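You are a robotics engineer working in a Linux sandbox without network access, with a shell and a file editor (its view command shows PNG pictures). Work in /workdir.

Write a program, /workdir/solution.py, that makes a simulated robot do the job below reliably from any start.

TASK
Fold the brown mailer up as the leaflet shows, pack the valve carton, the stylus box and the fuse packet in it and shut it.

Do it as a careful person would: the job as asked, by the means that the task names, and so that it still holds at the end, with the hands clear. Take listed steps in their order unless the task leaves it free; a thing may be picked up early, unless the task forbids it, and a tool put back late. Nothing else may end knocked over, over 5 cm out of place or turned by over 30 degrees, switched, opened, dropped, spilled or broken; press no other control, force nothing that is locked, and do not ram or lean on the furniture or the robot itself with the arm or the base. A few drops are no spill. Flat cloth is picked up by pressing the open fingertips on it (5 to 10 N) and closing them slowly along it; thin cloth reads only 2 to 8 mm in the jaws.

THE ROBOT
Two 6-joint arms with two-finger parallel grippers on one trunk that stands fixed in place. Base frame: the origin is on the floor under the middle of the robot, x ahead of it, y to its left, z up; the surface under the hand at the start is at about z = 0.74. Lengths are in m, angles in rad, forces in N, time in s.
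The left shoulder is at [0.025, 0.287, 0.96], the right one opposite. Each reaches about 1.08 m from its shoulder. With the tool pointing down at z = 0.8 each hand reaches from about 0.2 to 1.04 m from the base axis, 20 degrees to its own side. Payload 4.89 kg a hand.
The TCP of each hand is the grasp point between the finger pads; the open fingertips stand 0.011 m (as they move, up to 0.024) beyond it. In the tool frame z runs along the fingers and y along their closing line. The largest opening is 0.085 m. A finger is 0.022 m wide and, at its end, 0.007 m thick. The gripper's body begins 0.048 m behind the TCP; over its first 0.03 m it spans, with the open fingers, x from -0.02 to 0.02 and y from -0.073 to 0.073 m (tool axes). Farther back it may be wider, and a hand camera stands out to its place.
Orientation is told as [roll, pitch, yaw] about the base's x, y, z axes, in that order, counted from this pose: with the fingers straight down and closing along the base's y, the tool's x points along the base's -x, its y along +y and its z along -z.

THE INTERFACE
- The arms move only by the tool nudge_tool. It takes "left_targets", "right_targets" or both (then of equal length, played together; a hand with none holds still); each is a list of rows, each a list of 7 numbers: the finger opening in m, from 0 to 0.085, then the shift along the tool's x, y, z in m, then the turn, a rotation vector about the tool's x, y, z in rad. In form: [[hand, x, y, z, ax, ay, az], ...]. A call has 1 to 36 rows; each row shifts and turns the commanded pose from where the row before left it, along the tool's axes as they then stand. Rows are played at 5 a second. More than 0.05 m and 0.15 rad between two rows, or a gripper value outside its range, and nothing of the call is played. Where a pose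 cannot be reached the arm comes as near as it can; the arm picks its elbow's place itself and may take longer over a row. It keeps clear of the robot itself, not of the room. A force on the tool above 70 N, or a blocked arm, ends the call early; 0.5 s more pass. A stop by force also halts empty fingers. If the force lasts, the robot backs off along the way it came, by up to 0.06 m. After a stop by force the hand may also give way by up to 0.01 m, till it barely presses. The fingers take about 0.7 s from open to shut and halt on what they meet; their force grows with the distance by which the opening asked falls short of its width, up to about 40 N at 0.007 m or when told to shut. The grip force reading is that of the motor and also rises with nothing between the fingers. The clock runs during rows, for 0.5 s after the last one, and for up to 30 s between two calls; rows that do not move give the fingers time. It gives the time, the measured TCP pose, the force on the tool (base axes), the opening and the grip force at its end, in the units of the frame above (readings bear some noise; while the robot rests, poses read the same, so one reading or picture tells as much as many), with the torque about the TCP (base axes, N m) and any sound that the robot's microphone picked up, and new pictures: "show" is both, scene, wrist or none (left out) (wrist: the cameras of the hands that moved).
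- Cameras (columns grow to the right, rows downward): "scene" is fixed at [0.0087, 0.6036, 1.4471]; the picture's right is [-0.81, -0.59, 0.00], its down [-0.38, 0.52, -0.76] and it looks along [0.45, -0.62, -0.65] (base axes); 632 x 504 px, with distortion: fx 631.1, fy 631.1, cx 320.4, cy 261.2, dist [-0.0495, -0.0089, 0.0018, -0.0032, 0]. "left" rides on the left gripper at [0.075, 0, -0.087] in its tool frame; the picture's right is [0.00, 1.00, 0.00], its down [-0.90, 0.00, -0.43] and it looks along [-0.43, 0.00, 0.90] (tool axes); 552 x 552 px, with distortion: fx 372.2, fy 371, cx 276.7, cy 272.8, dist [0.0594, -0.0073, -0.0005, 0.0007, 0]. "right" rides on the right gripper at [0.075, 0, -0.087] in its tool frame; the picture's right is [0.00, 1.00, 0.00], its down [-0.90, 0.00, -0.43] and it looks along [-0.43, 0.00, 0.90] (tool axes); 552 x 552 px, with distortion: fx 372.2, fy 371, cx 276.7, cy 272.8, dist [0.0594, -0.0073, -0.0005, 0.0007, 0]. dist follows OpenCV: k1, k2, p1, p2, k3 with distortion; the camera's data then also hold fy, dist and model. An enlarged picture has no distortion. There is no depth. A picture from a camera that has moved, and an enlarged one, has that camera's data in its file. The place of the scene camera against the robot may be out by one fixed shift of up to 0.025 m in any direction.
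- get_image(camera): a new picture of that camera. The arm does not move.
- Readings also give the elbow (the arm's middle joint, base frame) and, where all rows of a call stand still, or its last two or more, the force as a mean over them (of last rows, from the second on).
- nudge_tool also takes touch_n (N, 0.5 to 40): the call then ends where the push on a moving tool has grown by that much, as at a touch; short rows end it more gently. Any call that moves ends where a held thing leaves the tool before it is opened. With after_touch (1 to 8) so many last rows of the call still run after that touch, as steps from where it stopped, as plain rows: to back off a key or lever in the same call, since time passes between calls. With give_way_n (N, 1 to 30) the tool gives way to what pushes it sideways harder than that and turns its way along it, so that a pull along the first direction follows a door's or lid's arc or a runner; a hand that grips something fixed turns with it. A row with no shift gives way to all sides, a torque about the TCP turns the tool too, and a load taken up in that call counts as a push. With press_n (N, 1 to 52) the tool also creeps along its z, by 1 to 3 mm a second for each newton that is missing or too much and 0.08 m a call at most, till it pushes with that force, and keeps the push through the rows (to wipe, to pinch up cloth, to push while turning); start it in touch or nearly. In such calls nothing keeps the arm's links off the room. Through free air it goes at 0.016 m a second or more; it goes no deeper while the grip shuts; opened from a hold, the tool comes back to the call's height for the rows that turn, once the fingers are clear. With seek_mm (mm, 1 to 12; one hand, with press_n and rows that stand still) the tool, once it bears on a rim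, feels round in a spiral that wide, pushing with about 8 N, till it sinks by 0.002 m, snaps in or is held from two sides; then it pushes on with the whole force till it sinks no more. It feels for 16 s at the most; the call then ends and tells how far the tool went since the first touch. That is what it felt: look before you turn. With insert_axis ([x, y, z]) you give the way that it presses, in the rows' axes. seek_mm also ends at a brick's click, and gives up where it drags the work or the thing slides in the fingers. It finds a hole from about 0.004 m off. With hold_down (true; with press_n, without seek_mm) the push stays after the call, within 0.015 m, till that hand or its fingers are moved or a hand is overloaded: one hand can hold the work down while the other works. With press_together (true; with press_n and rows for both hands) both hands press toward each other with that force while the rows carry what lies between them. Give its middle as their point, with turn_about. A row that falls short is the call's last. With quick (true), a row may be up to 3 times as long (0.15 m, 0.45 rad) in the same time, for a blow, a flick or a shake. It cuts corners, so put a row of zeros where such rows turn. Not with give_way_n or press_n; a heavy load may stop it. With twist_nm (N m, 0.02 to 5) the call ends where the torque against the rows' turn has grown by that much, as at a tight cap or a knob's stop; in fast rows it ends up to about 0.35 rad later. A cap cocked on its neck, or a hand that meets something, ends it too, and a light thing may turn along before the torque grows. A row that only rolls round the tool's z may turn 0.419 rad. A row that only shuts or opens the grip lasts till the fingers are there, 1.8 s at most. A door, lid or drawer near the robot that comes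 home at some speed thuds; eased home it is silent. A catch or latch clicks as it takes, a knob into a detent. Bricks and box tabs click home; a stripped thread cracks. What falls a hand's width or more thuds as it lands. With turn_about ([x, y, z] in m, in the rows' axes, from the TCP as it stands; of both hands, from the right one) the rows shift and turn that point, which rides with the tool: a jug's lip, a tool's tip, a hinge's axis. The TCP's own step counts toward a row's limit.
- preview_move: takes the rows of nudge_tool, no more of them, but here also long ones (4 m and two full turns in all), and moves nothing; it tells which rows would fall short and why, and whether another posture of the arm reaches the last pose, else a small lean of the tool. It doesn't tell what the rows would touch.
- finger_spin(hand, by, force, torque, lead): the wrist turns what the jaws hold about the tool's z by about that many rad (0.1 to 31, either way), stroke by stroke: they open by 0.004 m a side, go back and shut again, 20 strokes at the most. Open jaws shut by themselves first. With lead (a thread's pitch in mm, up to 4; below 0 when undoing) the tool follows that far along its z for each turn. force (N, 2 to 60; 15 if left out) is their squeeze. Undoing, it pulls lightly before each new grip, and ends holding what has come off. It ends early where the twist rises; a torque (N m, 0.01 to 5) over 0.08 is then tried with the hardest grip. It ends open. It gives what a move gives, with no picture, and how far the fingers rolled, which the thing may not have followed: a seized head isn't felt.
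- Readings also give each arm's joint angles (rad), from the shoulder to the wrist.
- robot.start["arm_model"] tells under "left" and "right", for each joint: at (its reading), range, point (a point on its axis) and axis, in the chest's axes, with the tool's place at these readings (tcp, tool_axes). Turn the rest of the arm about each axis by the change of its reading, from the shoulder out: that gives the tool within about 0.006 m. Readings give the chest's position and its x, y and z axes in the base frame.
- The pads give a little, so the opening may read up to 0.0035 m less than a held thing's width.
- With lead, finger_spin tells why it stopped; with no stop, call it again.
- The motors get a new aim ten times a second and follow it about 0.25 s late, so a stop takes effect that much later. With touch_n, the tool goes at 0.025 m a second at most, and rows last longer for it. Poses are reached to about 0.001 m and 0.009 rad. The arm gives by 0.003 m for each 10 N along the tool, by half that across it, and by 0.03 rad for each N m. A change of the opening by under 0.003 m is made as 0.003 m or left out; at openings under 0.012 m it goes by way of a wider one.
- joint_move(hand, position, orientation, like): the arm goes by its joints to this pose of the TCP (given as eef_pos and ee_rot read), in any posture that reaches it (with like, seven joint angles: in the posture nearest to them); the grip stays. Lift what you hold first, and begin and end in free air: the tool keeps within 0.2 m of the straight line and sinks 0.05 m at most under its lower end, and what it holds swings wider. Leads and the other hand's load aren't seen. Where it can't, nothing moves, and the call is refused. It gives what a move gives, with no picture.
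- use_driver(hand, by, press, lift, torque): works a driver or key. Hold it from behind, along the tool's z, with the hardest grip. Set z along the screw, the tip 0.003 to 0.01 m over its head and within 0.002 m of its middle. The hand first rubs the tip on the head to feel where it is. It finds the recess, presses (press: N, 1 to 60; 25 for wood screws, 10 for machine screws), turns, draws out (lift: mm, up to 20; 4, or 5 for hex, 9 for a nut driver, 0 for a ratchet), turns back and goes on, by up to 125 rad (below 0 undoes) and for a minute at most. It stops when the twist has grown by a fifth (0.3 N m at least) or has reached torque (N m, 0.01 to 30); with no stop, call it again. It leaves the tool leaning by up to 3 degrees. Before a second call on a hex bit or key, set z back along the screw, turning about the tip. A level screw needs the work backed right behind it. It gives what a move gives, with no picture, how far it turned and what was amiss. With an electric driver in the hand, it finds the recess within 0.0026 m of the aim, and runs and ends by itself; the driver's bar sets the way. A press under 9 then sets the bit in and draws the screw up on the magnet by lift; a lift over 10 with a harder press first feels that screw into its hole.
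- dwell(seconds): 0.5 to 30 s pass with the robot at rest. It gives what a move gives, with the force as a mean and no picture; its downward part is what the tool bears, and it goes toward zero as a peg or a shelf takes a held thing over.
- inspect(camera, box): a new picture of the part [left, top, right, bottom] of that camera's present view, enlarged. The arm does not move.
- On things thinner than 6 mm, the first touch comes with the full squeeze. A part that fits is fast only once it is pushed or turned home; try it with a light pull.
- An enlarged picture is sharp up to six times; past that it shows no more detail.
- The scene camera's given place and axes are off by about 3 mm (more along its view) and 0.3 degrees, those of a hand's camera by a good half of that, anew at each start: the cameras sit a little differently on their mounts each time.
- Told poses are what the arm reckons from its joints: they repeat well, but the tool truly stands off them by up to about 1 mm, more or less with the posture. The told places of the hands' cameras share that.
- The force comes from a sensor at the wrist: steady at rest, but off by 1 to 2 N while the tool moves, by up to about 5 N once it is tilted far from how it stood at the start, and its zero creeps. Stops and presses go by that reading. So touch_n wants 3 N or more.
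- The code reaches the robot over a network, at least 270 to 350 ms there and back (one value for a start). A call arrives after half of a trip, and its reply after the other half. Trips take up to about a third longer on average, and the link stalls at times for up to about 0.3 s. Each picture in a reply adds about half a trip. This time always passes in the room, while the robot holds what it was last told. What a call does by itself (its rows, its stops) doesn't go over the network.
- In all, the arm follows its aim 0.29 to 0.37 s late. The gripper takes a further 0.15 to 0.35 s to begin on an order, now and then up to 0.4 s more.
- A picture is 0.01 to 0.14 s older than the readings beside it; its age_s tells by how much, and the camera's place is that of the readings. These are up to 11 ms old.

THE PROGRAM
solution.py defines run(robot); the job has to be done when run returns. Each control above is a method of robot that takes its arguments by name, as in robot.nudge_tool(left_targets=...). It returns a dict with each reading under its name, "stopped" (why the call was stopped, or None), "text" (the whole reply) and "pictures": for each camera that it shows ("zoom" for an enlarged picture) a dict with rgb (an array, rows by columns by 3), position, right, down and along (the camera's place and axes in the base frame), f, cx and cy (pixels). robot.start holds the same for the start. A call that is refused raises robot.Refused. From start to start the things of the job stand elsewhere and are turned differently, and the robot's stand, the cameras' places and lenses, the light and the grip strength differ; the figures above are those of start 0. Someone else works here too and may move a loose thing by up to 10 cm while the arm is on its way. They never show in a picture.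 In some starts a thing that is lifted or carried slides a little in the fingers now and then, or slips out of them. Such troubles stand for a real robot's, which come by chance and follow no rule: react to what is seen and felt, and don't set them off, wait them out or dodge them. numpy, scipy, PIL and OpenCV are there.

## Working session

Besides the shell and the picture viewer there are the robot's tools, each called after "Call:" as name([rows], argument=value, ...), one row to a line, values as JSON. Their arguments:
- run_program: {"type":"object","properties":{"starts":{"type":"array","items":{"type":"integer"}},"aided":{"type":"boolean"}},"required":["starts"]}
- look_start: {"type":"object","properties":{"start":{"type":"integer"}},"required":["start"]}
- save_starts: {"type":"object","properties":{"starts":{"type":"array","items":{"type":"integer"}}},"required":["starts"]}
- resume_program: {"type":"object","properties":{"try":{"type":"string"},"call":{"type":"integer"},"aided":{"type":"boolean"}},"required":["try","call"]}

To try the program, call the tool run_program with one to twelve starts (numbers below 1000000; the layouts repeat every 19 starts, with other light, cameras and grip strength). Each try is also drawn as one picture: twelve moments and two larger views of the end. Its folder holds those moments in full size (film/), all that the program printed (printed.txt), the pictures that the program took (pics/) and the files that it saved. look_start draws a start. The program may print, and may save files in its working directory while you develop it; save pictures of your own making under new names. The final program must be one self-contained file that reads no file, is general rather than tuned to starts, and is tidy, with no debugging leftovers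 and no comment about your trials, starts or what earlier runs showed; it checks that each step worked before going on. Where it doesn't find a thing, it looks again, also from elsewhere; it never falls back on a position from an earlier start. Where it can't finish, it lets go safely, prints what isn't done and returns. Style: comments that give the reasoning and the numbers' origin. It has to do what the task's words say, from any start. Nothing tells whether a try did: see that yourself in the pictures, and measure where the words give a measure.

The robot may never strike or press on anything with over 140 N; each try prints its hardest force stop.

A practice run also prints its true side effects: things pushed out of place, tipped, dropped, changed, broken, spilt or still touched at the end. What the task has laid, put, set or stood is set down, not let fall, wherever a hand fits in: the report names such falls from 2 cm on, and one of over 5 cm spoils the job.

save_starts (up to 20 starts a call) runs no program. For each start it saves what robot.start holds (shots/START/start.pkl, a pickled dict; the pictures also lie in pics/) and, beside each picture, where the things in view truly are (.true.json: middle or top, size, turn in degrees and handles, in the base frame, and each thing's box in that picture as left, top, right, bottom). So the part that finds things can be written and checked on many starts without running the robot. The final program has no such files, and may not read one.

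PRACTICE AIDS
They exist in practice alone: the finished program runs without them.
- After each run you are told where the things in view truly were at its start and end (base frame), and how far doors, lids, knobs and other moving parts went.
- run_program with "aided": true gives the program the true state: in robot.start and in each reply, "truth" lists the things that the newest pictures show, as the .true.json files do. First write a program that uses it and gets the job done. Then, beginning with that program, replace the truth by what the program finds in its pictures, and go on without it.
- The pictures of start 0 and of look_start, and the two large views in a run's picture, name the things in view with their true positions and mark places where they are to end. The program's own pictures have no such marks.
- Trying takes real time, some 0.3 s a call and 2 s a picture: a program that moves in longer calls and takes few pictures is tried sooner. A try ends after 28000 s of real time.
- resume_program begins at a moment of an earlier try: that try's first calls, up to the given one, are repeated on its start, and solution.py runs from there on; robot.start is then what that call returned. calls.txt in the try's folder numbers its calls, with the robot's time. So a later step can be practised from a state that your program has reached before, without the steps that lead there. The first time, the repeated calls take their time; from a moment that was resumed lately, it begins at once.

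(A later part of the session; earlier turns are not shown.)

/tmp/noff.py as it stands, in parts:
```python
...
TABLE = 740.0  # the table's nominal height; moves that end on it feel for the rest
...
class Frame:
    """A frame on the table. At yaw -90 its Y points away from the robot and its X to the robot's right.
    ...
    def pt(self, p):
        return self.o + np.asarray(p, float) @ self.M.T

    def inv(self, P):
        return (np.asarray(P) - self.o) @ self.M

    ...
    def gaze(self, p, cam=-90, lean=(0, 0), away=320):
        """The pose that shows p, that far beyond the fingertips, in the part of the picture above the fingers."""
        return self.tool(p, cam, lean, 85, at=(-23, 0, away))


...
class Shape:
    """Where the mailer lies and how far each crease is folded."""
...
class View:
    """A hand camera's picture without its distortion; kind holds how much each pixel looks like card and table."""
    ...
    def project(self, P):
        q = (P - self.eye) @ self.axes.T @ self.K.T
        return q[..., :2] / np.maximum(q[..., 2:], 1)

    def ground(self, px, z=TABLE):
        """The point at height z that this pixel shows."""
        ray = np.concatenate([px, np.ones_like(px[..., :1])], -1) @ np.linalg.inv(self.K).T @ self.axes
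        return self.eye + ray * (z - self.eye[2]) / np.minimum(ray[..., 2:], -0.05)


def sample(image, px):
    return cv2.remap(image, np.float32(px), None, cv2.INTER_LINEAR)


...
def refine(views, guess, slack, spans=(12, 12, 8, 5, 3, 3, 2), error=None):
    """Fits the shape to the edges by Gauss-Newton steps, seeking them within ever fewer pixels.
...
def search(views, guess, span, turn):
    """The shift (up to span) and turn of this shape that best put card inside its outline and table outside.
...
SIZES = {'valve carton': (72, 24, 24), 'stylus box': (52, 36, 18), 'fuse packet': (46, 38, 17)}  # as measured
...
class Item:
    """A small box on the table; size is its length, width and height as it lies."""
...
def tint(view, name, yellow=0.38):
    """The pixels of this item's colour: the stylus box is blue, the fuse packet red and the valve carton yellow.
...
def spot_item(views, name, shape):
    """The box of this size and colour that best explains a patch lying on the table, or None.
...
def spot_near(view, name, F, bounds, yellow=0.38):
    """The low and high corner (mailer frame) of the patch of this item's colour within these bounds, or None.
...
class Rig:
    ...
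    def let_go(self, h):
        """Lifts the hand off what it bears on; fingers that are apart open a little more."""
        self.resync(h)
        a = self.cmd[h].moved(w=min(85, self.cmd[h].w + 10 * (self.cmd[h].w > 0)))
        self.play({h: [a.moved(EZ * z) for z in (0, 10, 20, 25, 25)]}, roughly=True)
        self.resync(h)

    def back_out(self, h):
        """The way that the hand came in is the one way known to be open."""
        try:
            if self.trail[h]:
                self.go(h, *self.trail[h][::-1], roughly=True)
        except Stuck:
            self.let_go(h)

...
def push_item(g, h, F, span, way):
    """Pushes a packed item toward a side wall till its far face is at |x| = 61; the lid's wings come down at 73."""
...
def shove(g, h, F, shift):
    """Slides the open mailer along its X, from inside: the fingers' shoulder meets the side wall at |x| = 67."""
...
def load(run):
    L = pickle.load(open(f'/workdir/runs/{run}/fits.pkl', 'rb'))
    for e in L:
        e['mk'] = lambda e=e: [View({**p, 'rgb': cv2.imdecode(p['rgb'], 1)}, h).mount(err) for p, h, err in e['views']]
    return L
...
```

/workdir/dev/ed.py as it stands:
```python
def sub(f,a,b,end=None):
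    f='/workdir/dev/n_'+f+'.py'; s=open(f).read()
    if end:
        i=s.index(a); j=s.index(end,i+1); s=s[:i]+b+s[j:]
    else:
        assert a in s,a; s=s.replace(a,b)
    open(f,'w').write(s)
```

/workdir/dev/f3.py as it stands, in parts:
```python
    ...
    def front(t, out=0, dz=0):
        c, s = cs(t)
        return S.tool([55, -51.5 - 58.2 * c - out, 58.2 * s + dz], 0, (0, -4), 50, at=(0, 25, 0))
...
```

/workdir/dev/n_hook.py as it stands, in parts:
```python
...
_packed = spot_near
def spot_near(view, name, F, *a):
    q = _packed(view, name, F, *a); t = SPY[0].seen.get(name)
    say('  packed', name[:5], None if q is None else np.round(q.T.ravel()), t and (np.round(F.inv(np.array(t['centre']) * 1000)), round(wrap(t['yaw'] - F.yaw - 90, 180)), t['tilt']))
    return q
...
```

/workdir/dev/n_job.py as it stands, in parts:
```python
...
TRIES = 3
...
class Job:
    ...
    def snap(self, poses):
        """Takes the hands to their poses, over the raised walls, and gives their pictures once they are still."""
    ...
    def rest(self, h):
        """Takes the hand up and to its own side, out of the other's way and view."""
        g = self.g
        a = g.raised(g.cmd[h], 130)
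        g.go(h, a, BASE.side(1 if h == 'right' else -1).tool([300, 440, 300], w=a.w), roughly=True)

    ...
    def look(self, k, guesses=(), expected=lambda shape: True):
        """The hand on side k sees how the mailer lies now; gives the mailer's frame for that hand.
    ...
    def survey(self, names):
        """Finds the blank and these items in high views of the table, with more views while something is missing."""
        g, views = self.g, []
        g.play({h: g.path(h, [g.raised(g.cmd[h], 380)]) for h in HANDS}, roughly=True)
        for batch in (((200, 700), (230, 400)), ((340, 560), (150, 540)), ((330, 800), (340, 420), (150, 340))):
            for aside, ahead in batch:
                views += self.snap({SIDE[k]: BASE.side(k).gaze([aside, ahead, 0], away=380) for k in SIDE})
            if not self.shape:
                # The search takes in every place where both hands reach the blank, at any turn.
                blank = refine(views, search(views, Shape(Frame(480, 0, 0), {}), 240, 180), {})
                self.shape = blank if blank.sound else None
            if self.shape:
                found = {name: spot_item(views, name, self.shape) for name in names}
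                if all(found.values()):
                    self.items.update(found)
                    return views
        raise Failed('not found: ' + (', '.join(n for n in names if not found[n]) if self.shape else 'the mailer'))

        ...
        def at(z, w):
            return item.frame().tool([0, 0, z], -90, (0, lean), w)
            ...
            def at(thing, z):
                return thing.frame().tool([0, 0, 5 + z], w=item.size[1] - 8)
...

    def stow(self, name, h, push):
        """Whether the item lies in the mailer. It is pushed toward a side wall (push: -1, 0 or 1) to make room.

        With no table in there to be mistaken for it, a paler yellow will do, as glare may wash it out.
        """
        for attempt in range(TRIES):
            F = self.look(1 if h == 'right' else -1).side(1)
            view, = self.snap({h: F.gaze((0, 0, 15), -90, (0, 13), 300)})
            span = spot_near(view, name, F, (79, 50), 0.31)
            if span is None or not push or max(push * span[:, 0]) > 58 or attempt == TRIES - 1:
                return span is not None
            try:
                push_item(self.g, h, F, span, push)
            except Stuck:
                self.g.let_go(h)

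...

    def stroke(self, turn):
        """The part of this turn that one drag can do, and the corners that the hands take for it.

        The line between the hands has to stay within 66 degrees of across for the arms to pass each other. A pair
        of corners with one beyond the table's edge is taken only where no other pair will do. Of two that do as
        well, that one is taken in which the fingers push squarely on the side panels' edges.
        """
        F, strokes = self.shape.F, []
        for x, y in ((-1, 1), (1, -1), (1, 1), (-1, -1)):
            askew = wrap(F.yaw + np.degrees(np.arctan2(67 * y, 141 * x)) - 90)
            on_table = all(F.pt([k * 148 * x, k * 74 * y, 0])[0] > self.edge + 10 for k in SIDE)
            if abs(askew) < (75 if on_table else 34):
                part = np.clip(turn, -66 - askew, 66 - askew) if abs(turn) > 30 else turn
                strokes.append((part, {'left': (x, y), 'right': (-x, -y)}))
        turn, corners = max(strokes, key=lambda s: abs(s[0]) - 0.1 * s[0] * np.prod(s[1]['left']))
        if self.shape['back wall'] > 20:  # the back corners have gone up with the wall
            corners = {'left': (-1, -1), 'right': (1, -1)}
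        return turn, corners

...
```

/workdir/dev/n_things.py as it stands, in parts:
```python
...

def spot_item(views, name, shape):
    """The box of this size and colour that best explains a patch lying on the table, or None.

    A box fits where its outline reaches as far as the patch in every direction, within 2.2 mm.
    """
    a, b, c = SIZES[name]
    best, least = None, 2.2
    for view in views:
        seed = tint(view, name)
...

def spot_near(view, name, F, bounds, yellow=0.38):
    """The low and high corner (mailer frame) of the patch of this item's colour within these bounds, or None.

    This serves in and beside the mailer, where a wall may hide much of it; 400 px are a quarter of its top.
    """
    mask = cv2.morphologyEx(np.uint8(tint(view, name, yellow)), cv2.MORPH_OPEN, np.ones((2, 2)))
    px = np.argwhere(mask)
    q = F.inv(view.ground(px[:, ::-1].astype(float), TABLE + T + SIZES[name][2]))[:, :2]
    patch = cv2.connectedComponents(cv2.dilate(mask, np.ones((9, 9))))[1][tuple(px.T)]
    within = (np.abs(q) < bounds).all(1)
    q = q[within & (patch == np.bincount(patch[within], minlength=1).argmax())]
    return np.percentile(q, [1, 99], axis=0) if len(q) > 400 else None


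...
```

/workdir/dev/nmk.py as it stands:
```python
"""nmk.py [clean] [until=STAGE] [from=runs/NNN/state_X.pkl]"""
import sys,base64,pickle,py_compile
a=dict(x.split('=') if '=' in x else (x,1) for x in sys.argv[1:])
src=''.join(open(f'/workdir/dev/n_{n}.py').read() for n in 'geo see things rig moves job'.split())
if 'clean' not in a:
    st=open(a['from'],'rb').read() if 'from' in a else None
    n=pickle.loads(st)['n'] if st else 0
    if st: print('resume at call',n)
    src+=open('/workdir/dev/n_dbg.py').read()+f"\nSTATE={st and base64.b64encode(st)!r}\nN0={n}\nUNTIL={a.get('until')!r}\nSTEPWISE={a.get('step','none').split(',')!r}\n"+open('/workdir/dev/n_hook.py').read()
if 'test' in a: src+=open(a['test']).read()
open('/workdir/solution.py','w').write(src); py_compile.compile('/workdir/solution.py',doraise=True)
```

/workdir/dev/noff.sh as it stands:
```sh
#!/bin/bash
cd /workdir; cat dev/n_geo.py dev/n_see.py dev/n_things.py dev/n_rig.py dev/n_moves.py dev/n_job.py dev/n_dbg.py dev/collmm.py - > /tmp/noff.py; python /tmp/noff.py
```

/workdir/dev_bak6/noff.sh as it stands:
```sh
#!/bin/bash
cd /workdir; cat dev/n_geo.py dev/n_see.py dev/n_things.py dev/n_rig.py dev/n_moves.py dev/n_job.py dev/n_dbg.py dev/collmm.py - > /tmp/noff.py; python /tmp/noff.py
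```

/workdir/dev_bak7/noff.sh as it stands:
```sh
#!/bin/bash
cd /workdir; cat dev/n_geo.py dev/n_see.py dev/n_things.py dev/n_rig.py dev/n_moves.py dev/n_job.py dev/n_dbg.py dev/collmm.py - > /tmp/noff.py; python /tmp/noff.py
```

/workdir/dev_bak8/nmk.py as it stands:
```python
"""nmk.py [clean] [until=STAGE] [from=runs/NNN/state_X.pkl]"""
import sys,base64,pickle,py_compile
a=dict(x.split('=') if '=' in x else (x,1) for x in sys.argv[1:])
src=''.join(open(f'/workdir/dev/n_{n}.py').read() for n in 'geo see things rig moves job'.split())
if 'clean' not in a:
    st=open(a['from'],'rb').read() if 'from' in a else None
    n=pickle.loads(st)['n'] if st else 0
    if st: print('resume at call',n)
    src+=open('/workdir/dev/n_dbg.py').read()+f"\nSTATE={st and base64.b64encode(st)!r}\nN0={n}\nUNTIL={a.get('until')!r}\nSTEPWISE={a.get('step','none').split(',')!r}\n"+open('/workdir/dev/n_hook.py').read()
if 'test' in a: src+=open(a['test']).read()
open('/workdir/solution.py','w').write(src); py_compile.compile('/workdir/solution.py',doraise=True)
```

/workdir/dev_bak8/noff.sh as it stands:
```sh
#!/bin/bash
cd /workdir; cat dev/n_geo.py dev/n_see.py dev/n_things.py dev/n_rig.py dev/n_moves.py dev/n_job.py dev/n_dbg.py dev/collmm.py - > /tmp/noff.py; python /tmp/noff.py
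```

View /tmp/a.png

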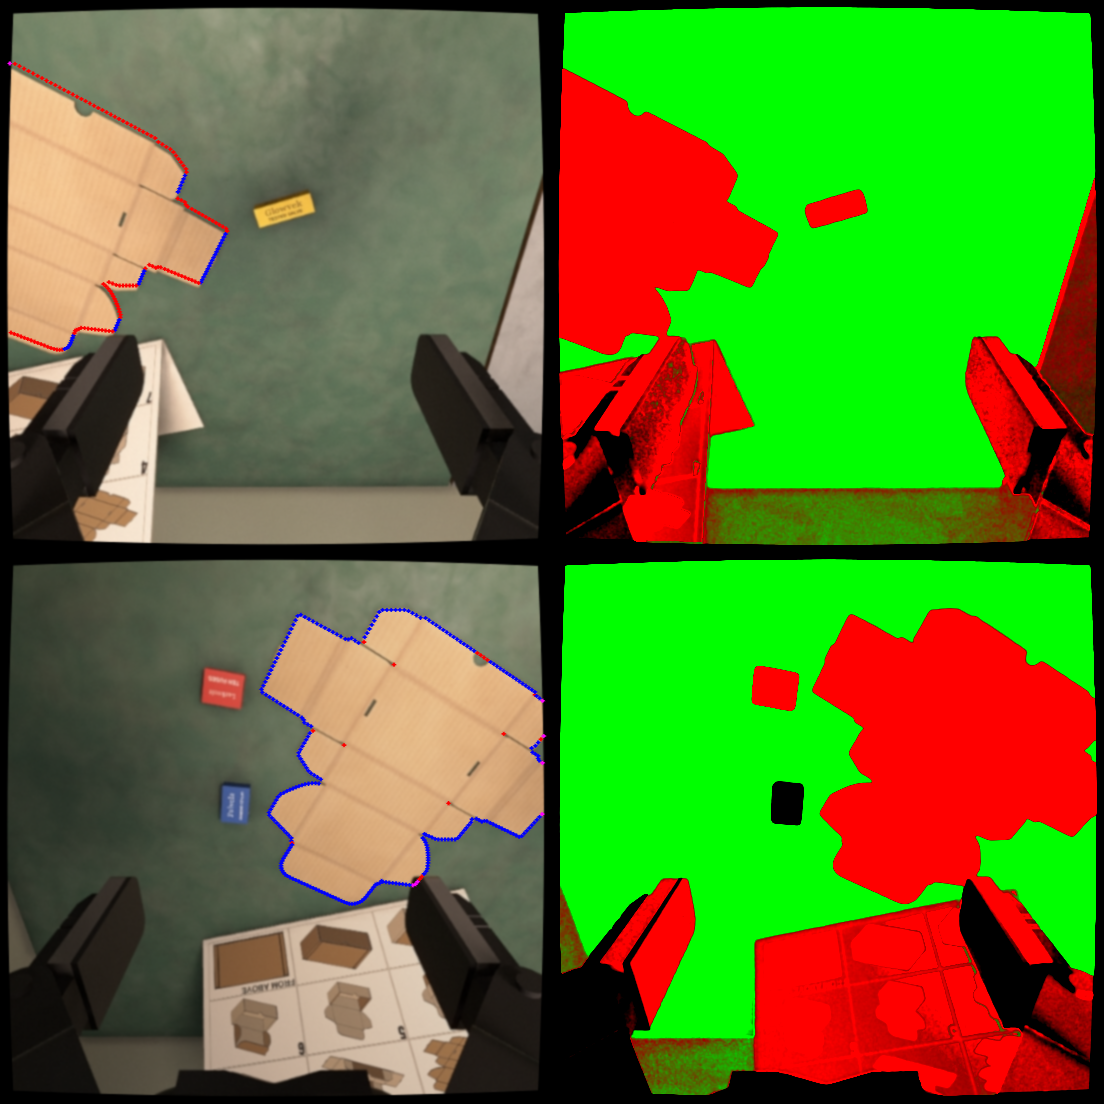

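```bash
cd /workdir; cat > dev/tops.py <<'E'
import glob,json
def V(f):
    pic=json.load(open(f[:-4]+'.json')); pic['rgb']=cv2.imread(f)[...,::-1]
    return View(pic,'left' if 'left' in f else 'right')
def frame_of(j):
    def res(s):
        P=Frame(*s).gaze((0,0,15),-90,(0,13),300)
        return np.r_[P.p+P.R@[75,0,-87]-np.array(j['position'])*1000, 300*(P.R[:,1]-j['right'])]
    f=least_squares(res,[500,0,-90]); return Frame(*f.x), np.abs(f.fun).max()
def tops(pat):
    for d in sorted(sum((glob.glob(p) for p in pat),[])):
        out=[]
        for f in sorted(glob.glob(d+'/pics/*.png')):
            if 'scene' in f: continue
            j=json.load(open(f[:-4]+'.json'))
            if j['along'][2]<-0.965 and j['position'][2]>1.12 and j['along'][0]>0.15:
                F,e=frame_of(j)
                if e<8: out.append((f,F))
        yield d,out
E
cat dev/tops.py - > /tmp/t.py <<'E'
tiles=[]
for d,out in tops(['runs/05[5-9]_start*','runs/06*_start*']):
    L=[o for o in out if 'left' in o[0]]
    if not L: continue
    f,F=L[0]; v=V(f)
    X,Y=np.meshgrid(np.arange(-79,80,1.),np.arange(-48,49,1.))
    im=sample(v.rgb,v.project(F.pt(np.dstack([X,Y,0*X+26.7]))))
    r,g,b=np.log(np.moveaxis(im+4,-1,0))
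    top=(np.abs(X+27)<8)&(np.abs(Y-4)<30); fl=(np.abs(X)<68)&(np.abs(Y)<40)&(np.abs(X+27)>20)
    y=g-b-1.2*(r-g); hue=(im[...,1]-im[...,2])/np.maximum(im[...,0]-im[...,2],1)
    print(d[5:].replace('_start',' '),'y %.2f/%.2f'%(np.percentile(y[top],50),np.percentile(y[fl],99)),'rg %.2f/%.2f,%.2f'%(np.percentile((r-g)[top],50),*np.percentile((r-g)[fl],[1,50])),'hue %.2f,%.2f/%.2f,%.2f'%(*np.percentile(hue[top],[15,50]),*np.percentile(hue[fl],[99,50])),np.median(im[top],0).astype(int))
E
dev/noff.sh < /tmp/t.py
```

```text
055 20 y 0.14/0.56 rg 0.18/0.00,0.15 hue 0.50,0.60/1.00,0.65 [253 211 146]
056 43 y 0.36/0.09 rg 0.06/0.19,0.25 hue 0.81,0.86/0.57,0.50 [243 231 142]
056 44 y 0.32/0.11 rg 0.13/0.25,0.30 hue 0.63,0.73/0.52,0.48 [228 197 117]
056 46 y 0.49/0.11 rg 0.08/0.23,0.26 hue 0.75,0.85/0.55,0.53 [221 199 109]
057 23 y 0.25/0.15 rg 0.06/0.17,0.26 hue 0.77,0.84/0.62,0.53 [205 193 135]
057 41 y 0.43/0.13 rg -0.00/0.15,0.20 hue 0.88,1.00/0.62,0.57 [238 230 149]
057 47 y 0.38/0.16 rg 0.05/0.14,0.25 hue 0.78,0.88/0.65,0.52 [245 229 145]
057 49 y 0.57/0.11 rg 0.14/0.25,0.26 hue 0.68,0.78/0.54,0.53 [243 209  99]
057 51 y 0.52/0.07 rg 0.17/0.25,0.27 hue 0.66,0.73/0.52,0.50 [231 191  92]
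057 53 y 0.37/0.19 rg 0.03/0.11,0.28 hue 0.82,0.93/0.71,0.48 [253 246 154]
059 58 y 0.43/0.09 rg 0.10/0.22,0.27 hue 0.73,0.79/0.54,0.51 [227 200 112]
059 59 y 0.53/0.04 rg 0.19/0.29,0.31 hue 0.66,0.72/0.49,0.48 [248 198  92]
059 67 y 0.40/0.06 rg 0.13/0.26,0.32 hue 0.69,0.75/0.51,0.48 [244 207 118]
059 71 y 0.30/0.15 rg 0.06/0.15,0.28 hue 0.78,0.85/0.64,0.50 [247 232 157]
059 74 y 0.49/0.08 rg 0.13/0.24,0.26 hue 0.69,0.78/0.53,0.51 [226 193  98]
059 75 y 0.46/0.09 rg 0.12/0.26,0.31 hue 0.71,0.77/0.52,0.49 [244 211 117]
062 58 y 0.46/0.14 rg 0.07/0.17,0.27 hue 0.79,0.86/0.61,0.51 [245 228 130]
062 69 y 0.47/0.06 rg 0.17/0.30,0.32 hue 0.67,0.72/0.49,0.48 [224 185  91]
062 73 y 0.53/0.08 rg 0.15/0.25,0.26 hue 0.70,0.76/0.52,0.51 [217 182  89]
062 76 y 0.52/0.13 rg 0.07/0.22,0.24 hue 0.76,0.87/0.56,0.55 [249 224 121]
062 78 y 0.51/0.12 rg 0.14/0.27,0.29 hue 0.69,0.76/0.53,0.52 [238 198  98]
062 79 y 0.41/0.04 rg 0.14/0.29,0.32 hue 0.68,0.75/0.49,0.47 [235 198 110]
062 84 y 0.49/0.10 rg 0.13/0.27,0.28 hue 0.71,0.77/0.52,0.51 [240 205 106]
063 81 y 0.52/0.10 rg 0.08/0.25,0.30 hue 0.75,0.84/0.53,0.49 [250 222 119]
063 85 y 0.56/0.16 rg 0.08/0.18,0.20 hue 0.74,0.85/0.61,0.59 [227 199 101]
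063 86 y 0.31/0.24 rg 0.02/0.08,0.26 hue 0.87,0.95/0.77,0.51 [250 245 168]
063 87 y 0.52/0.10 rg 0.16/0.27,0.29 hue 0.66,0.74/0.52,0.51 [236 190  90]
063 89 y 0.25/0.15 rg 0.04/0.12,0.25 hue 0.82,0.88/0.67,0.52 [241 232 164]
063 90 y 0.48/0.09 rg 0.12/0.26,0.28 hue 0.70,0.78/0.53,0.51 [215 185  97]
063 91 y 0.55/0.11 rg 0.13/0.20,0.22 hue 0.71,0.78/0.57,0.53 [208 173  84]
063 93 y 0.50/0.15 rg 0.04/0.19,0.26 hue 0.82,0.91/0.60,0.53 [252 238 136]
064 1001 y 0.51/0.12 rg 0.13/0.26,0.29 hue 0.68,0.77/0.53,0.51 [231 192  95]
064 1002 y 0.53/0.11 rg 0.14/0.25,0.27 hue 0.68,0.77/0.54,0.53 [233 192  93]
064 1003 y 0.51/0.08 rg 0.07/0.25,0.29 hue 0.74,0.86/0.52,0.49 [246 226 124]
064 1004 y 0.47/0.09 rg 0.15/0.27,0.29 hue 0.69,0.75/0.52,0.50 [225 186  93]
064 1005 y 0.40/0.09 rg 0.09/0.22,0.27 hue 0.75,0.81/0.54,0.51 [237 213 124]
064 1006 y 0.43/0.08 rg 0.11/0.25,0.30 hue 0.73,0.79/0.53,0.50 [242 210 119]
064 1007 y 0.07/0.10 rg 0.26/0.22,0.28 hue 0.50,0.52/0.55,0.50 [230 176 118]
064 1008 y 0.56/0.08 rg 0.17/0.26,0.28 hue 0.67,0.74/0.52,0.51 [233 189  86]
064 1009 y 0.49/0.14 rg 0.07/0.17,0.24 hue 0.79,0.86/0.61,0.53 [246 225 126]
064 1010 y 0.46/0.13 rg 0.07/0.20,0.25 hue 0.75,0.85/0.58,0.54 [223 202 116]
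065 1011 y 0.19/0.18 rg 0.03/0.09,0.23 hue 0.78,0.88/0.72,0.55 [244 237 175]
065 1012 y 0.46/0.11 rg 0.08/0.23,0.26 hue 0.75,0.83/0.55,0.53 [211 188 106]
065 1013 y 0.37/0.09 rg 0.08/0.22,0.28 hue 0.76,0.81/0.55,0.50 [230 209 128]
065 1014 y 0.28/0.16 rg 0.06/0.16,0.25 hue 0.78,0.84/0.63,0.54 [238 225 155]
065 1016 y 0.43/0.15 rg 0.05/0.12,0.23 hue 0.80,0.87/0.67,0.52 [244 225 133]
065 1017 y 0.50/0.08 rg 0.14/0.25,0.27 hue 0.67,0.76/0.52,0.51 [223 183  91]
065 1018 y 0.49/0.12 rg 0.10/0.23,0.26 hue 0.71,0.81/0.56,0.53 [229 198 106]
065 1019 y 0.39/0.15 rg 0.03/0.17,0.24 hue 0.82,0.91/0.61,0.54 [245 231 147]
```

```bash
cd /workdir; python - <<'E'
import glob,json,cv2,numpy as np
fs=sorted(glob.glob('runs/064_start1007/pics/*.png'))
fs=[f for f in fs if 290<=int(f[-30:].split('/')[-1][:3])<=345][-15:]
t=[]
for f in fs:
    j=json.load(open(f[:-4]+'.json')); print(f[-13:],np.round(j['position'],3),np.round(j['along'],2))
    a=cv2.resize(cv2.imread(f)[:400],(304,220)); cv2.putText(a,f[-13:-4],(4,16),0,.5,(255,255,255),1); t.append(a)
while len(t)%5: t.append(0*t[0])
cv2.imwrite('/tmp/a.png',np.vstack([np.hstack(t[i:i+5]) for i in range(0,len(t),5)]))
E
```

```text
300_right.png [ 0.389 -0.186  1.175] [ 0.43  0.34 -0.84]
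/304_left.png [0.388 0.188 1.179] [ 0.43 -0.34 -0.84]
/307_left.png [0.516 0.392 1.009] [ 0.43 -0.   -0.9 ]
/308_left.png [0.516 0.39  0.88 ] [ 0.57  0.   -0.82]
/315_left.png [0.384 0.188 1.178] [ 0.43 -0.34 -0.84]
/317_left.png [4.650e-01 1.000e-03 1.165e+00] [ 0.22  0.01 -0.98]
/320_left.png [0.374 0.151 1.009] [ 0.43  0.   -0.9 ]
/321_left.png [0.376 0.206 0.88 ] [ 0.57  0.02 -0.82]
/330_left.png [0.384 0.189 1.18 ] [ 0.43 -0.34 -0.84]
/331_left.png [0.465 0.    1.167] [ 0.22  0.01 -0.98]
/338_left.png [0.384 0.189 1.18 ] [ 0.43 -0.34 -0.84]
/339_left.png [0.466 0.002 1.167] [ 0.22  0.01 -0.98]
342_right.png [ 0.564 -0.392  1.006] [ 0.43  0.   -0.9 ]
343_right.png [ 0.564 -0.393  0.871] [ 0.56  0.   -0.83]
```

View /tmp/a.png

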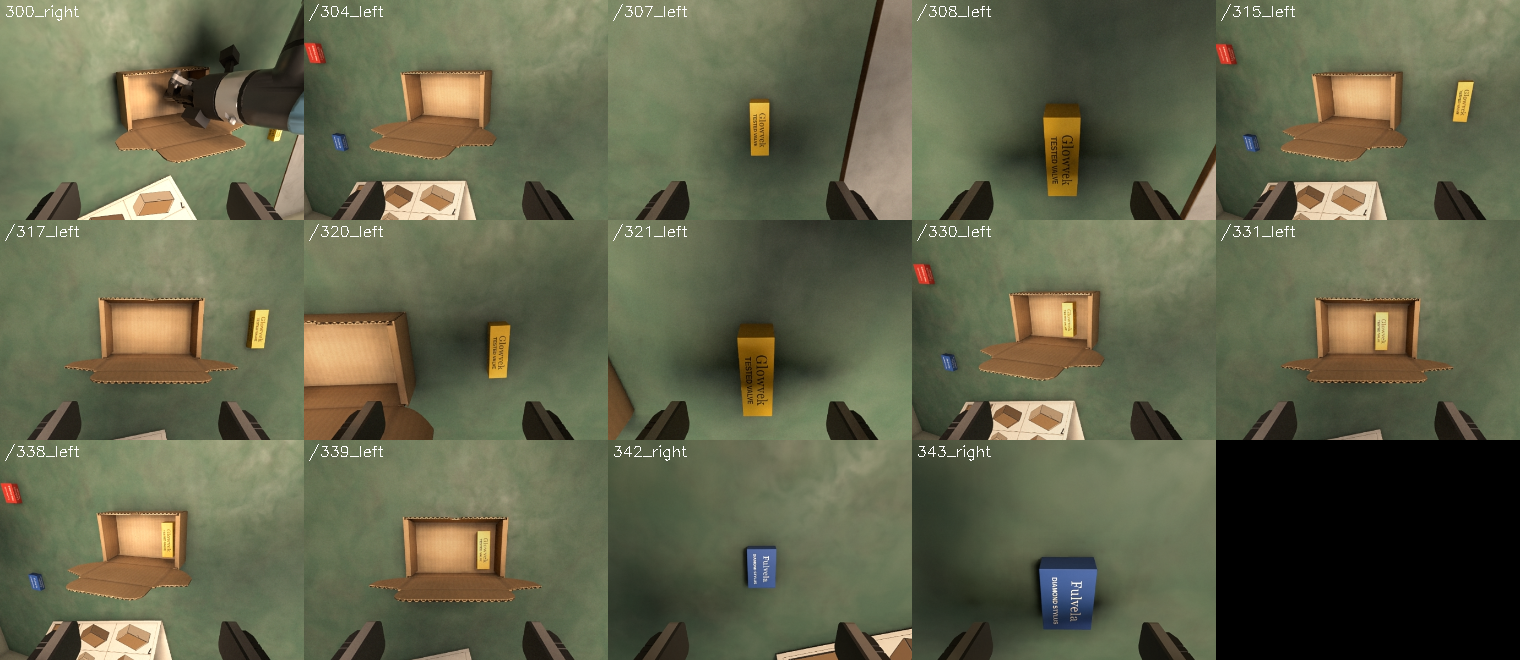

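```bash
cd /workdir; cat dev/tops.py - > /tmp/t.py <<'E'
R=[]
for d,out in tops(['runs/05[6-9]_start*','runs/06*_start*']):
    L=[o for o in out if 'right' in o[0]]
    if len(L)<3: continue
    f,F=L[-1]; v=V(f)
    X,Y=np.meshgrid(np.arange(-79,80,1.),np.arange(-48,49,1.))
    im=sample(v.rgb,v.project(F.pt(np.dstack([X,Y,0*X+20]))))
    r,g,b=np.log(np.moveaxis(im+4,-1,0))
    fu=(np.abs(X+6)<14)&(np.abs(Y-4)<18); st=(np.abs(X-43)<12)&(np.abs(Y-4)<20); fl=(np.abs(X)<68)&(np.abs(Y-3)>40)
    R.append((np.median((r-g)[fu]),np.median(((g-b)/(r-g))[fu]),np.median((b-g)[st]),np.median((b-r)[st]),np.percentile(((g-b)/(r-g))[fl],1),np.percentile((b-r)[fl],99),d[5:]))
A=np.array([r[:6] for r in R]); print(len(R))
for i,n in enumerate(['fuse r-g','fuse ratio','sty b-g','sty b-r','card ratio','card b-r']):
    print(n,np.sort(A[:,i])[[0,1,2,3,len(A)//2,-3,-2,-1]].round(2))
E
dev/noff.sh < /tmp/t.py; grep -n "def tint" -A16 dev/n_things.py | head -5; cat dev/ed.py; cat dev/sum.py
```

```text
48
fuse r-g [0.29 0.37 0.4  0.42 0.57 0.72 0.73 0.76]
fuse ratio [0.14 0.16 0.16 0.18 0.23 0.32 0.32 0.59]
sty b-g [0.21 0.22 0.23 0.23 0.28 0.31 0.32 0.35]
sty b-r [0.28 0.29 0.31 0.33 0.39 0.46 0.47 0.52]
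card ratio [0.93 0.97 0.99 1.01 1.12 1.29 1.32 1.33]
card b-r [-0.68 -0.67 -0.66 -0.66 -0.61 -0.51 -0.49 -0.42]
22:def tint(view, name, yellow=0.38):
23-    """The pixels of this item's colour: the stylus box is blue, the fuse packet red and the valve carton yellow.
24-
25-    Brown card loses about as much from red to green as from green to blue; red loses more in the first step and
26-    yellow more in the second: by about 0.5 in the logarithms, against 0.1 for card and up to 0.3 for shaded table.
def sub(f,a,b,end=None):
    f='/workdir/dev/n_'+f+'.py'; s=open(f).read()
    if end:
        i=s.index(a); j=s.index(end,i+1); s=s[:i]+b+s[j:]
    else:
        assert a in s,a; s=s.replace(a,b)
    open(f,'w').write(s)
"""sum.py runs/NNN_*: anomalies and key results of debug runs."""
import sys,re,numpy as np
for d in sys.argv[1:]:
    print('##',d); res=[]; err={'l':[],'r':[]}; worst=0
    for l in open(d+'/log.txt'):
        l=l.rstrip(); n=l.split(']')[0][1:]
        m=re.match(r'\[\d+\] (\S*) +([lr]) (?:err (\S+) )?(\d+)/(\d+)(.*)',l)
        if m:
            cur,h,e,f,ms,rest=m.groups(); worst=max(worst,int(ms)/max(int(f),1))
            if e:
                e=np.array(e.split(','),float); err[h].append(e)
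                if np.abs(e[:2]).max()>3.3 or abs(e[2])>1.2: print('  ',l[:130])
            if 'UNSOUND' in rest: print('  ',l[:130])
            key={'lift_lid':'b','swing_lid':'b','bend_back':'b','prise_front':'f','bend_front':'f','fold_ear':'[LR][bf]e','lift_side':'[LR]out','seat':'[LR]out','fold_flap':'tuck','fold_wing':'[LR]w','press_lid':'lid','tuck_flap':'lid','roll_side':'[LR]out'}.get(cur)
            mv=re.search(r'moved (\S+)',rest)
            if key:
                c=[x for x in rest.split() if re.match(key+'=',x) and (cur not in('fold_ear','fold_wing','seat','lift_side') or x[0]==h.upper())]
                res.append(cur[:4]+':'+'/'.join(c)+(f' mv{mv[1]}' if mv else ''))
            elif cur=='drag': res.append('drag'+(f' mv{mv[1]}' if mv else ''))
            elif mv and max(abs(float(v)) for v in mv[1].split(','))>5: res.append(f'[{n}]MOVED{mv[1]}')
        elif '==' in l: res.append('|'+n+(' '+' '.join(l.split('[')[-1].replace('.','').replace(']','').split()) if 'raise' in l or 'fill' in l else ''))
        elif 'preload' in l and 'STUCK' not in l or ' seat ' in l: res.append(l.split()[1][:2]+l.split()[2])
        elif 'click' in l: res.append('click')
        elif 'packed' in l: res.append(re.sub(r'array|[\[\]\(\)]|\.|packed',' ',l.split(']',1)[1]).replace(' ,',',').replace('  ',' ').replace('  ',' ').replace(', ',',').replace('  ',' '))
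        elif 'left tool' in l: pass
        else: print('  ',l[:150])
    print(' '.join(res))
    print('  err',{h:(np.round(np.median(v,0),1).tolist()) for h,v in err.items() if v},'miss',round(worst,2))/tmp/noff.py:1762: RuntimeWarning: divide by zero encountered in divide
  R.append((np.median((r-g)[fu]),np.median(((g-b)/(r-g))[fu]),np.median((b-g)[st]),np.median((b-r)[st]),np.percentile(((g-b)/(r-g))[fl],1),np.percentile((b-r)[fl],99),d[5:]))
```

```bash
cd /workdir/dev; python - <<'E'
from ed import sub
sub('things','def tint(view, name, yellow=0.38):','''def tint(view, name, pale=False):
    """The pixels of this item's colour: the stylus box is blue, the fuse packet red and the valve carton yellow.

    Brown card loses about as much from red to green as from green to blue; red loses more in the first step and
    yellow more in the second: by about 0.5 in the logarithms, against 0.1 for card and up to 0.3 for shaded table.
    Deep shadow has no telling colour. Glare shrinks both steps, but unless red is clipped, yellow's second step
    stays over 4.6 times its first. Such pale colours can count only where no table is there to be taken for them.
    """
    r, g, b = np.log(np.moveaxis(view.rgb + 4, -1, 0))
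    if name == 'stylus box':
        return (b - g > 0.04) & (b - r > 0.15)
    if name == 'fuse packet':
        return (r - g > (0.15 if pale else 0.25)) & (r - g > 2 * (g - b))
    yellow = (g - b - 1.2 * (r - g) > (0.31 if pale else 0.38)) & (r - g > -0.02) & (r > np.log(45))
    glaring = (g - b > 4.6 * (r - g)) & (r > np.log(150)) & (r < np.log(256))
    return yellow | glaring & pale


''',end='def spot_item')
sub('things','def spot_near(view, name, F, bounds, yellow=0.38):','def spot_near(view, name, F, bounds, pale=False):')
sub('things','tint(view, name, yellow)','tint(view, name, pale)')
sub('job','''                blank = refine(views, search(views, Shape(Frame(480, 0, 0), {}), 240, 180), {})
''','''                # Till they are calibrated, the two cameras may disagree by 5 px, so edges are matched no closer.
                blank = refine(views, search(views, Shape(Frame(480, 0, 0), {}), 240, 180), {}, (12, 12, 8, 6))
''')
sub('job','    def stow(self, name, h, push):','''    def see_inside(self, name, h):
        """The item's corners in the mailer, or None. Where glare hides it from above, it shows from the front."""
        self.look(1 if h == 'right' else -1)
        for lean in (13, -12):
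            view, = self.snap({h: self.shape.F.gaze((0, 0, 15), -90, (0, lean), 300)})
            span = spot_near(view, name, self.shape.F, (79, 50), pale=True)
            if span is not None:
                return span

    def stow(self, name, h, push):
        """Whether the item lies in the mailer. It is pushed toward a side wall (push: -1, 0 or 1) to make room."""
        for attempt in range(TRIES):
            span = self.see_inside(name, h)
            if span is None or not push or max(push * span[:, 0]) > 58 or attempt == TRIES - 1:
                return span is not None
            try:
                push_item(self.g, h, self.shape.F, span, push)
            except Stuck:
                self.g.let_go(h)

    def make_room(self, name, h):
        """An item that has fallen beside the mailer leaves the hand no room: the mailer is slid 180 off it."""
        F = self.shape.F
        span = spot_near(self.views[-1], name, F, (190, 130))
        if span is not None and np.any(np.abs(span.mean(0)) > (88, 52)):
            x, y = span.mean(0)
            self.items[name] = Item(*F.pt([x, y, 0])[:2], 0, SIZES[name])
            self.shift(h, np.sign(x) * min(abs(x) - 180, -20))

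    # ---- moving and holding the mailer

    def shift(self, h, x):
        F = self.shape.F
        self.rest('left' if h == 'right' else 'right')
        try:
            shove(self.g, h, F, x)
        except Stuck:
            self.g.back_out(h)
        self.shape.F = Frame(*F.pt([x, 0, 0])[:2], F.yaw)
        self.look(1 if h == 'right' else -1)

''',end='    def stroke')
sub('hook','def spot_near(view, name, F, *a):\n    q = _packed(view, name, F, *a)','def spot_near(view, name, F, *a, **k):\n    q = _packed(view, name, F, *a, **k)')
E
grep -n "self.shape = \|self.shape.F = " n_job.py; cd ..; cat dev/tops.py - > /tmp/t.py <<'E'
for d,out in tops(['runs/05[6-9]_start*','runs/06*_start*']):
    s=''
    for f,F in out:
        v=V(f)
        for n in (['valve carton'] if 'left' in f else ['stylus box','fuse packet']):
            q=spot_near(v,n,F,(79,50),True)
            if q is None: s+=' -' if n[0]!='f' else ''
            else: s+=f' {n[0]}{q[1,0]-q[0,0]:.0f}x{q[1,1]-q[0,1]:.0f}'
    if s: print(d[5:].replace('_start',' '),s)
fs=[f for f in sorted(glob.glob('runs/065_start1015/pics/*.png')) if '/000' not in f]
vs=[V(f) for f in fs][:4]
r=refine(vs,search(vs,Shape(Frame(480,0,0),{}),240,180),{},(12,12,8,6)); print(r.F.o,r.F.yaw,r.quality)
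for d in ((30,0,0),(0,30,0),(0,0,30),(0,0,180),(60,60,90)):
    q=refine(vs,Shape(Frame(r.F.o[0]+d[0],r.F.o[1]+d[1],r.F.yaw+d[2]),{}),{},(12,12,8,6)); print(d,q.F.o.round(),round(q.quality,2))
print([(i.at.round(),round(i.yaw)) for i in (spot_item(vs,n,r) for n in SIZES)])
E
dev/noff.sh < /tmp/t.py
```

```text
20:        self.shape = None  # the mailer as it was last seen
83:                self.shape = shape
98:                self.shape = blank if blank.sound else None
301:        self.shape.F = Frame(*F.pt([x, 0, 0])[:2], F.yaw)
340:                self.shape.F = frames[-1]
056 43  v25x71 v36x70 s35x51 s35x51 s35x51 f38x47
056 44  v26x71 v26x72 s33x49 s34x49 s34x50 f38x45
056 46  v26x73 v27x73 s34x50 s35x50 s35x49 f38x44
057 23  v25x71 v37x93 s34x49 s34x49 s34x49 f36x44
057 41  v26x73 v27x72 s33x49 s35x49 s34x48 s35x49 f38x45
057 47  v26x72 v37x72 s33x49 s34x48 s34x49 f37x44
057 49  v27x72 v27x72 - s34x48 s34x49 s35x48
057 51  v26x73 v27x72 s35x50 s35x50 s35x49 f38x45
057 53  v25x72 v26x72 s34x50 s34x50 s34x49 f37x45
058 23  s34x49 f36x44
059 58  v26x73 v27x73 - - - s34x49 s35x50 s35x49 s34x49 f37x45
059 59  v27x72 v27x72 s34x49 s35x49 s35x50 f39x45
059 67  v25x72 v26x70 s34x50 s35x49 s34x49 f37x45
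059 71  v26x67 v26x71 s34x49 s34x49 s34x50 f37x45
059 74  v27x72 v26x73 s34x51 s34x50 s35x50 f38x45
059 75  v26x72 v26x72 s34x49 s34x49 s33x49 s34x49 f36x44
061 59  s35x50 s34x49 s35x49 f37x44
062 58  v26x73 v27x72 s34x50 s35x50 s35x50 f38x44
062 69  v26x71 v26x71 s34x49 s35x49 s34x49 f38x45
062 73  v26x72 v27x72 s34x48 s34x48 s34x48 f36x44
062 76  v26x73 v27x72 s34x49 s34x49 s34x49 f37x45
062 78  v27x73 v28x73 s34x49 s34x49 s34x49 f37x43
062 79  v26x73 v26x72 s34x49 s34x49 s34x49 f38x45
062 84  v26x72 v27x72 s33x49 s34x48 s34x49 f37x44
063 81  v26x72 v26x72 s35x50 s35x50 s35x50 f38x44
063 85  v27x73 v27x73 s34x50 s33x49 s34x49 f37x45
063 86  v25x71 v38x73 s34x49 s34x50 s35x49 f37x45
063 87  v27x74 v28x72 s34x50 s34x50 s35x50 f37x45
063 89  v26x70 v26x71 s33x50 s34x49 s34x49 f37x43
063 90  v27x72 v27x72 s34x49 s34x49 s34x49 f38x44
063 91  v27x72 v27x72 s34x50 s35x50 s35x49 f38x45
063 93  v26x73 v27x73 s34x49 s34x49 s34x49 f38x44
064 1001  v26x73 v27x73 s33x50 s34x48 s34x49 f38x45
064 1002  v26x73 v27x72 s34x49 s34x50 s35x49 f36x45
064 1003  v26x72 v26x71 s34x49 s34x48 s34x49 f37x45
064 1004  v27x73 v27x73 s34x50 s35x49 s35x49 f36x44
064 1005  v26x71 v39x72 s34x50 s34x49 s34x49 f38x45
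064 1006  v26x71 v41x91 s34x50 s35x50 s35x51 f38x44
064 1007  - v25x71 v39x71 s34x50 s34x49 s34x49 f37x45
064 1008  v26x74 v38x73 s35x49 s34x49 s35x49 f38x45
064 1009  v27x73 v27x73 s34x50 s35x49 s35x49 f38x44
064 1010  v26x72 v27x72 s34x50 s34x49 s35x49 f37x45
065 1011  v24x60
065 1012  v26x72 v27x73 s34x50 s35x50 s34x50 f38x45
065 1013  v25x72 v26x71 s34x49 s35x50 s35x49 f37x45
065 1014  v26x72 v38x72 s34x49 s34x49 s35x49 f37x44
065 1016  v26x72 v37x72 s34x50 s35x50 s35x49 f39x46
065 1017  v26x73 v27x72 s34x50 s35x50 s35x51 f37x45
065 1018  v26x73 v39x74 s34x49 s34x49 s34x48 f36x43
065 1019  v26x73 v28x73 s33x49 s34x48 s34x50 f37x45
[406.93715958 -42.24739038 740.        ] -118.76763787647644 18.5
(30, 0, 0) [410. -44. 740.] 17.11
(0, 30, 0) [406. -42. 740.] 18.91
(0, 0, 30) [406. -31. 740.] 0.14
(0, 0, 180) [407. -43. 740.] 1.82
(60, 60, 90) [467.  10. 740.] 0.05
[(array([434., 239.]), -73), (array([ 491., -285.]), -5), (array([ 343., -292.]), 80)]
```

```bash
cd /workdir; cat dev/tops.py - > /tmp/t.py <<'E'
t=[]
for d,out in tops(['runs/057_start23','runs/063_start86','runs/064_start100[68]','runs/065_start1011']):
    f,F=[o for o in out if 'left' in o[0]][-1]; v=V(f)
    im=np.uint8(v.rgb[...,::-1]); m=im.copy(); m[tint(v,'valve carton',True)]=(255,0,255)
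    t.append(np.vstack([im[110:270,150:420],m[110:270,150:420]])); print(d,spot_near(v,'valve carton',F,(79,50),True).round().tolist())
cv2.imwrite('/tmp/a.png',np.hstack(t))
E
dev/noff.sh < /tmp/t.py
```

```text
runs/057_start23 [[-79.0, -48.0], [-42.0, 45.0]]
runs/063_start86 [[-79.0, -29.0], [-41.0, 44.0]]
runs/064_start1006 [[-79.0, -48.0], [-38.0, 43.0]]
runs/064_start1008 [[-79.0, -31.0], [-40.0, 42.0]]
runs/065_start1011 [[-39.0, -21.0], [-16.0, 39.0]]
```

View /tmp/a.png

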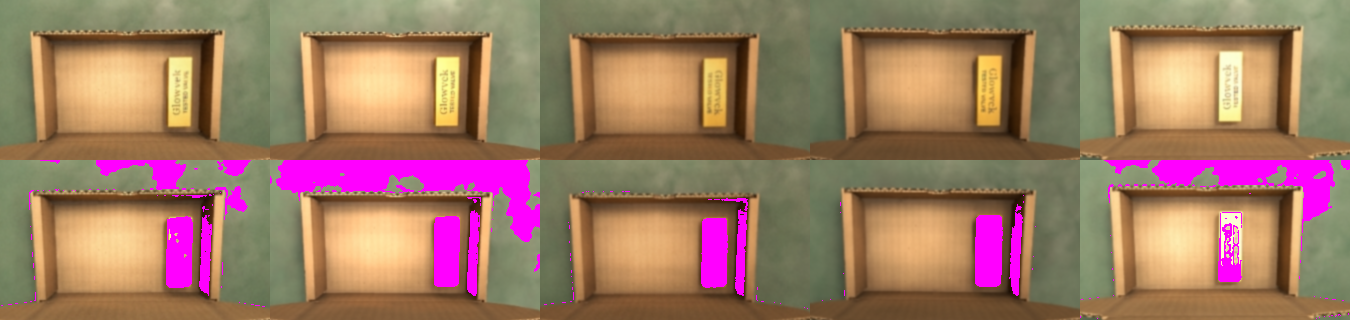

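```bash
cd /workdir/dev; python - <<'E'
from ed import sub
sub('things','    Deep shadow has no telling colour. Glare','''    Deep shadow has no telling colour.

    In the mailer, where there is no table to be taken for them, pale colours count too. Glare shrinks both steps,
    but unless red is clipped, yellow's second step stays over 4.6 times its first. The carton's top is lit to some
    200 counts there, which tells it from the shaded walls at under 100.
    """
    r, g, b = np.log(np.moveaxis(view.rgb + 4, -1, 0))
    if name == 'stylus box':
        return (b - g > 0.04) & (b - r > 0.15)
    if name == 'fuse packet':
        return (r - g > (0.15 if pale else 0.25)) & (r - g > 2 * (g - b))
    yellow = g - b - 1.2 * (r - g)
    if pale:
        return ((yellow > 0.31) | (g - b > 4.6 * (r - g)) & (r < np.log(256))) & (r > np.log(130))
    return (yellow > 0.38) & (r - g > -0.02) & (r > np.log(45))


''',end='def spot_item')
E
cd ..; cat dev/tops.py - > /tmp/t.py <<'E'
W=[];rest=[];wall=[]
for d,out in tops(['runs/05[6-9]_start*','runs/06*_start*']):
    for f,F in out:
        if 'left' not in f: continue
        v=V(f); q=spot_near(v,'valve carton',F,(79,50),True)
        if q is None: print(f,'none'); continue
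        W.append(q[1]-q[0])
        px=np.argwhere(tint(v,'valve carton',True)); p=F.inv(v.ground(px[:,::-1].astype(float),TABLE+T+24))[:,:2]
        rest.append(((np.abs(p)<(79,50)).all(1)&~((p>q[0]-4)&(p<q[1]+4)).all(1)).sum())
        wall.append(np.median(sample(v.rgb,v.project(F.pt([[(-78,y,45) for y in range(-30,30,3)]])))[...,0]))
W=np.array(W); print(len(W),W.min(0),W.max(0),sorted(rest)[-6:],np.sort(wall)[[0,len(wall)//2,-3,-1]])
E
dev/noff.sh < /tmp/t.py; python dev/nmk.py
```

```text
runs/064_start1007/pics/317_left.png none
95 [23.60737013 59.51369621] [26.79257092 73.89586264] [np.int64(0), np.int64(0), np.int64(0), np.int64(0), np.int64(26), np.int64(45)] [50.68432  71.36553  94.04843  98.942215]
```

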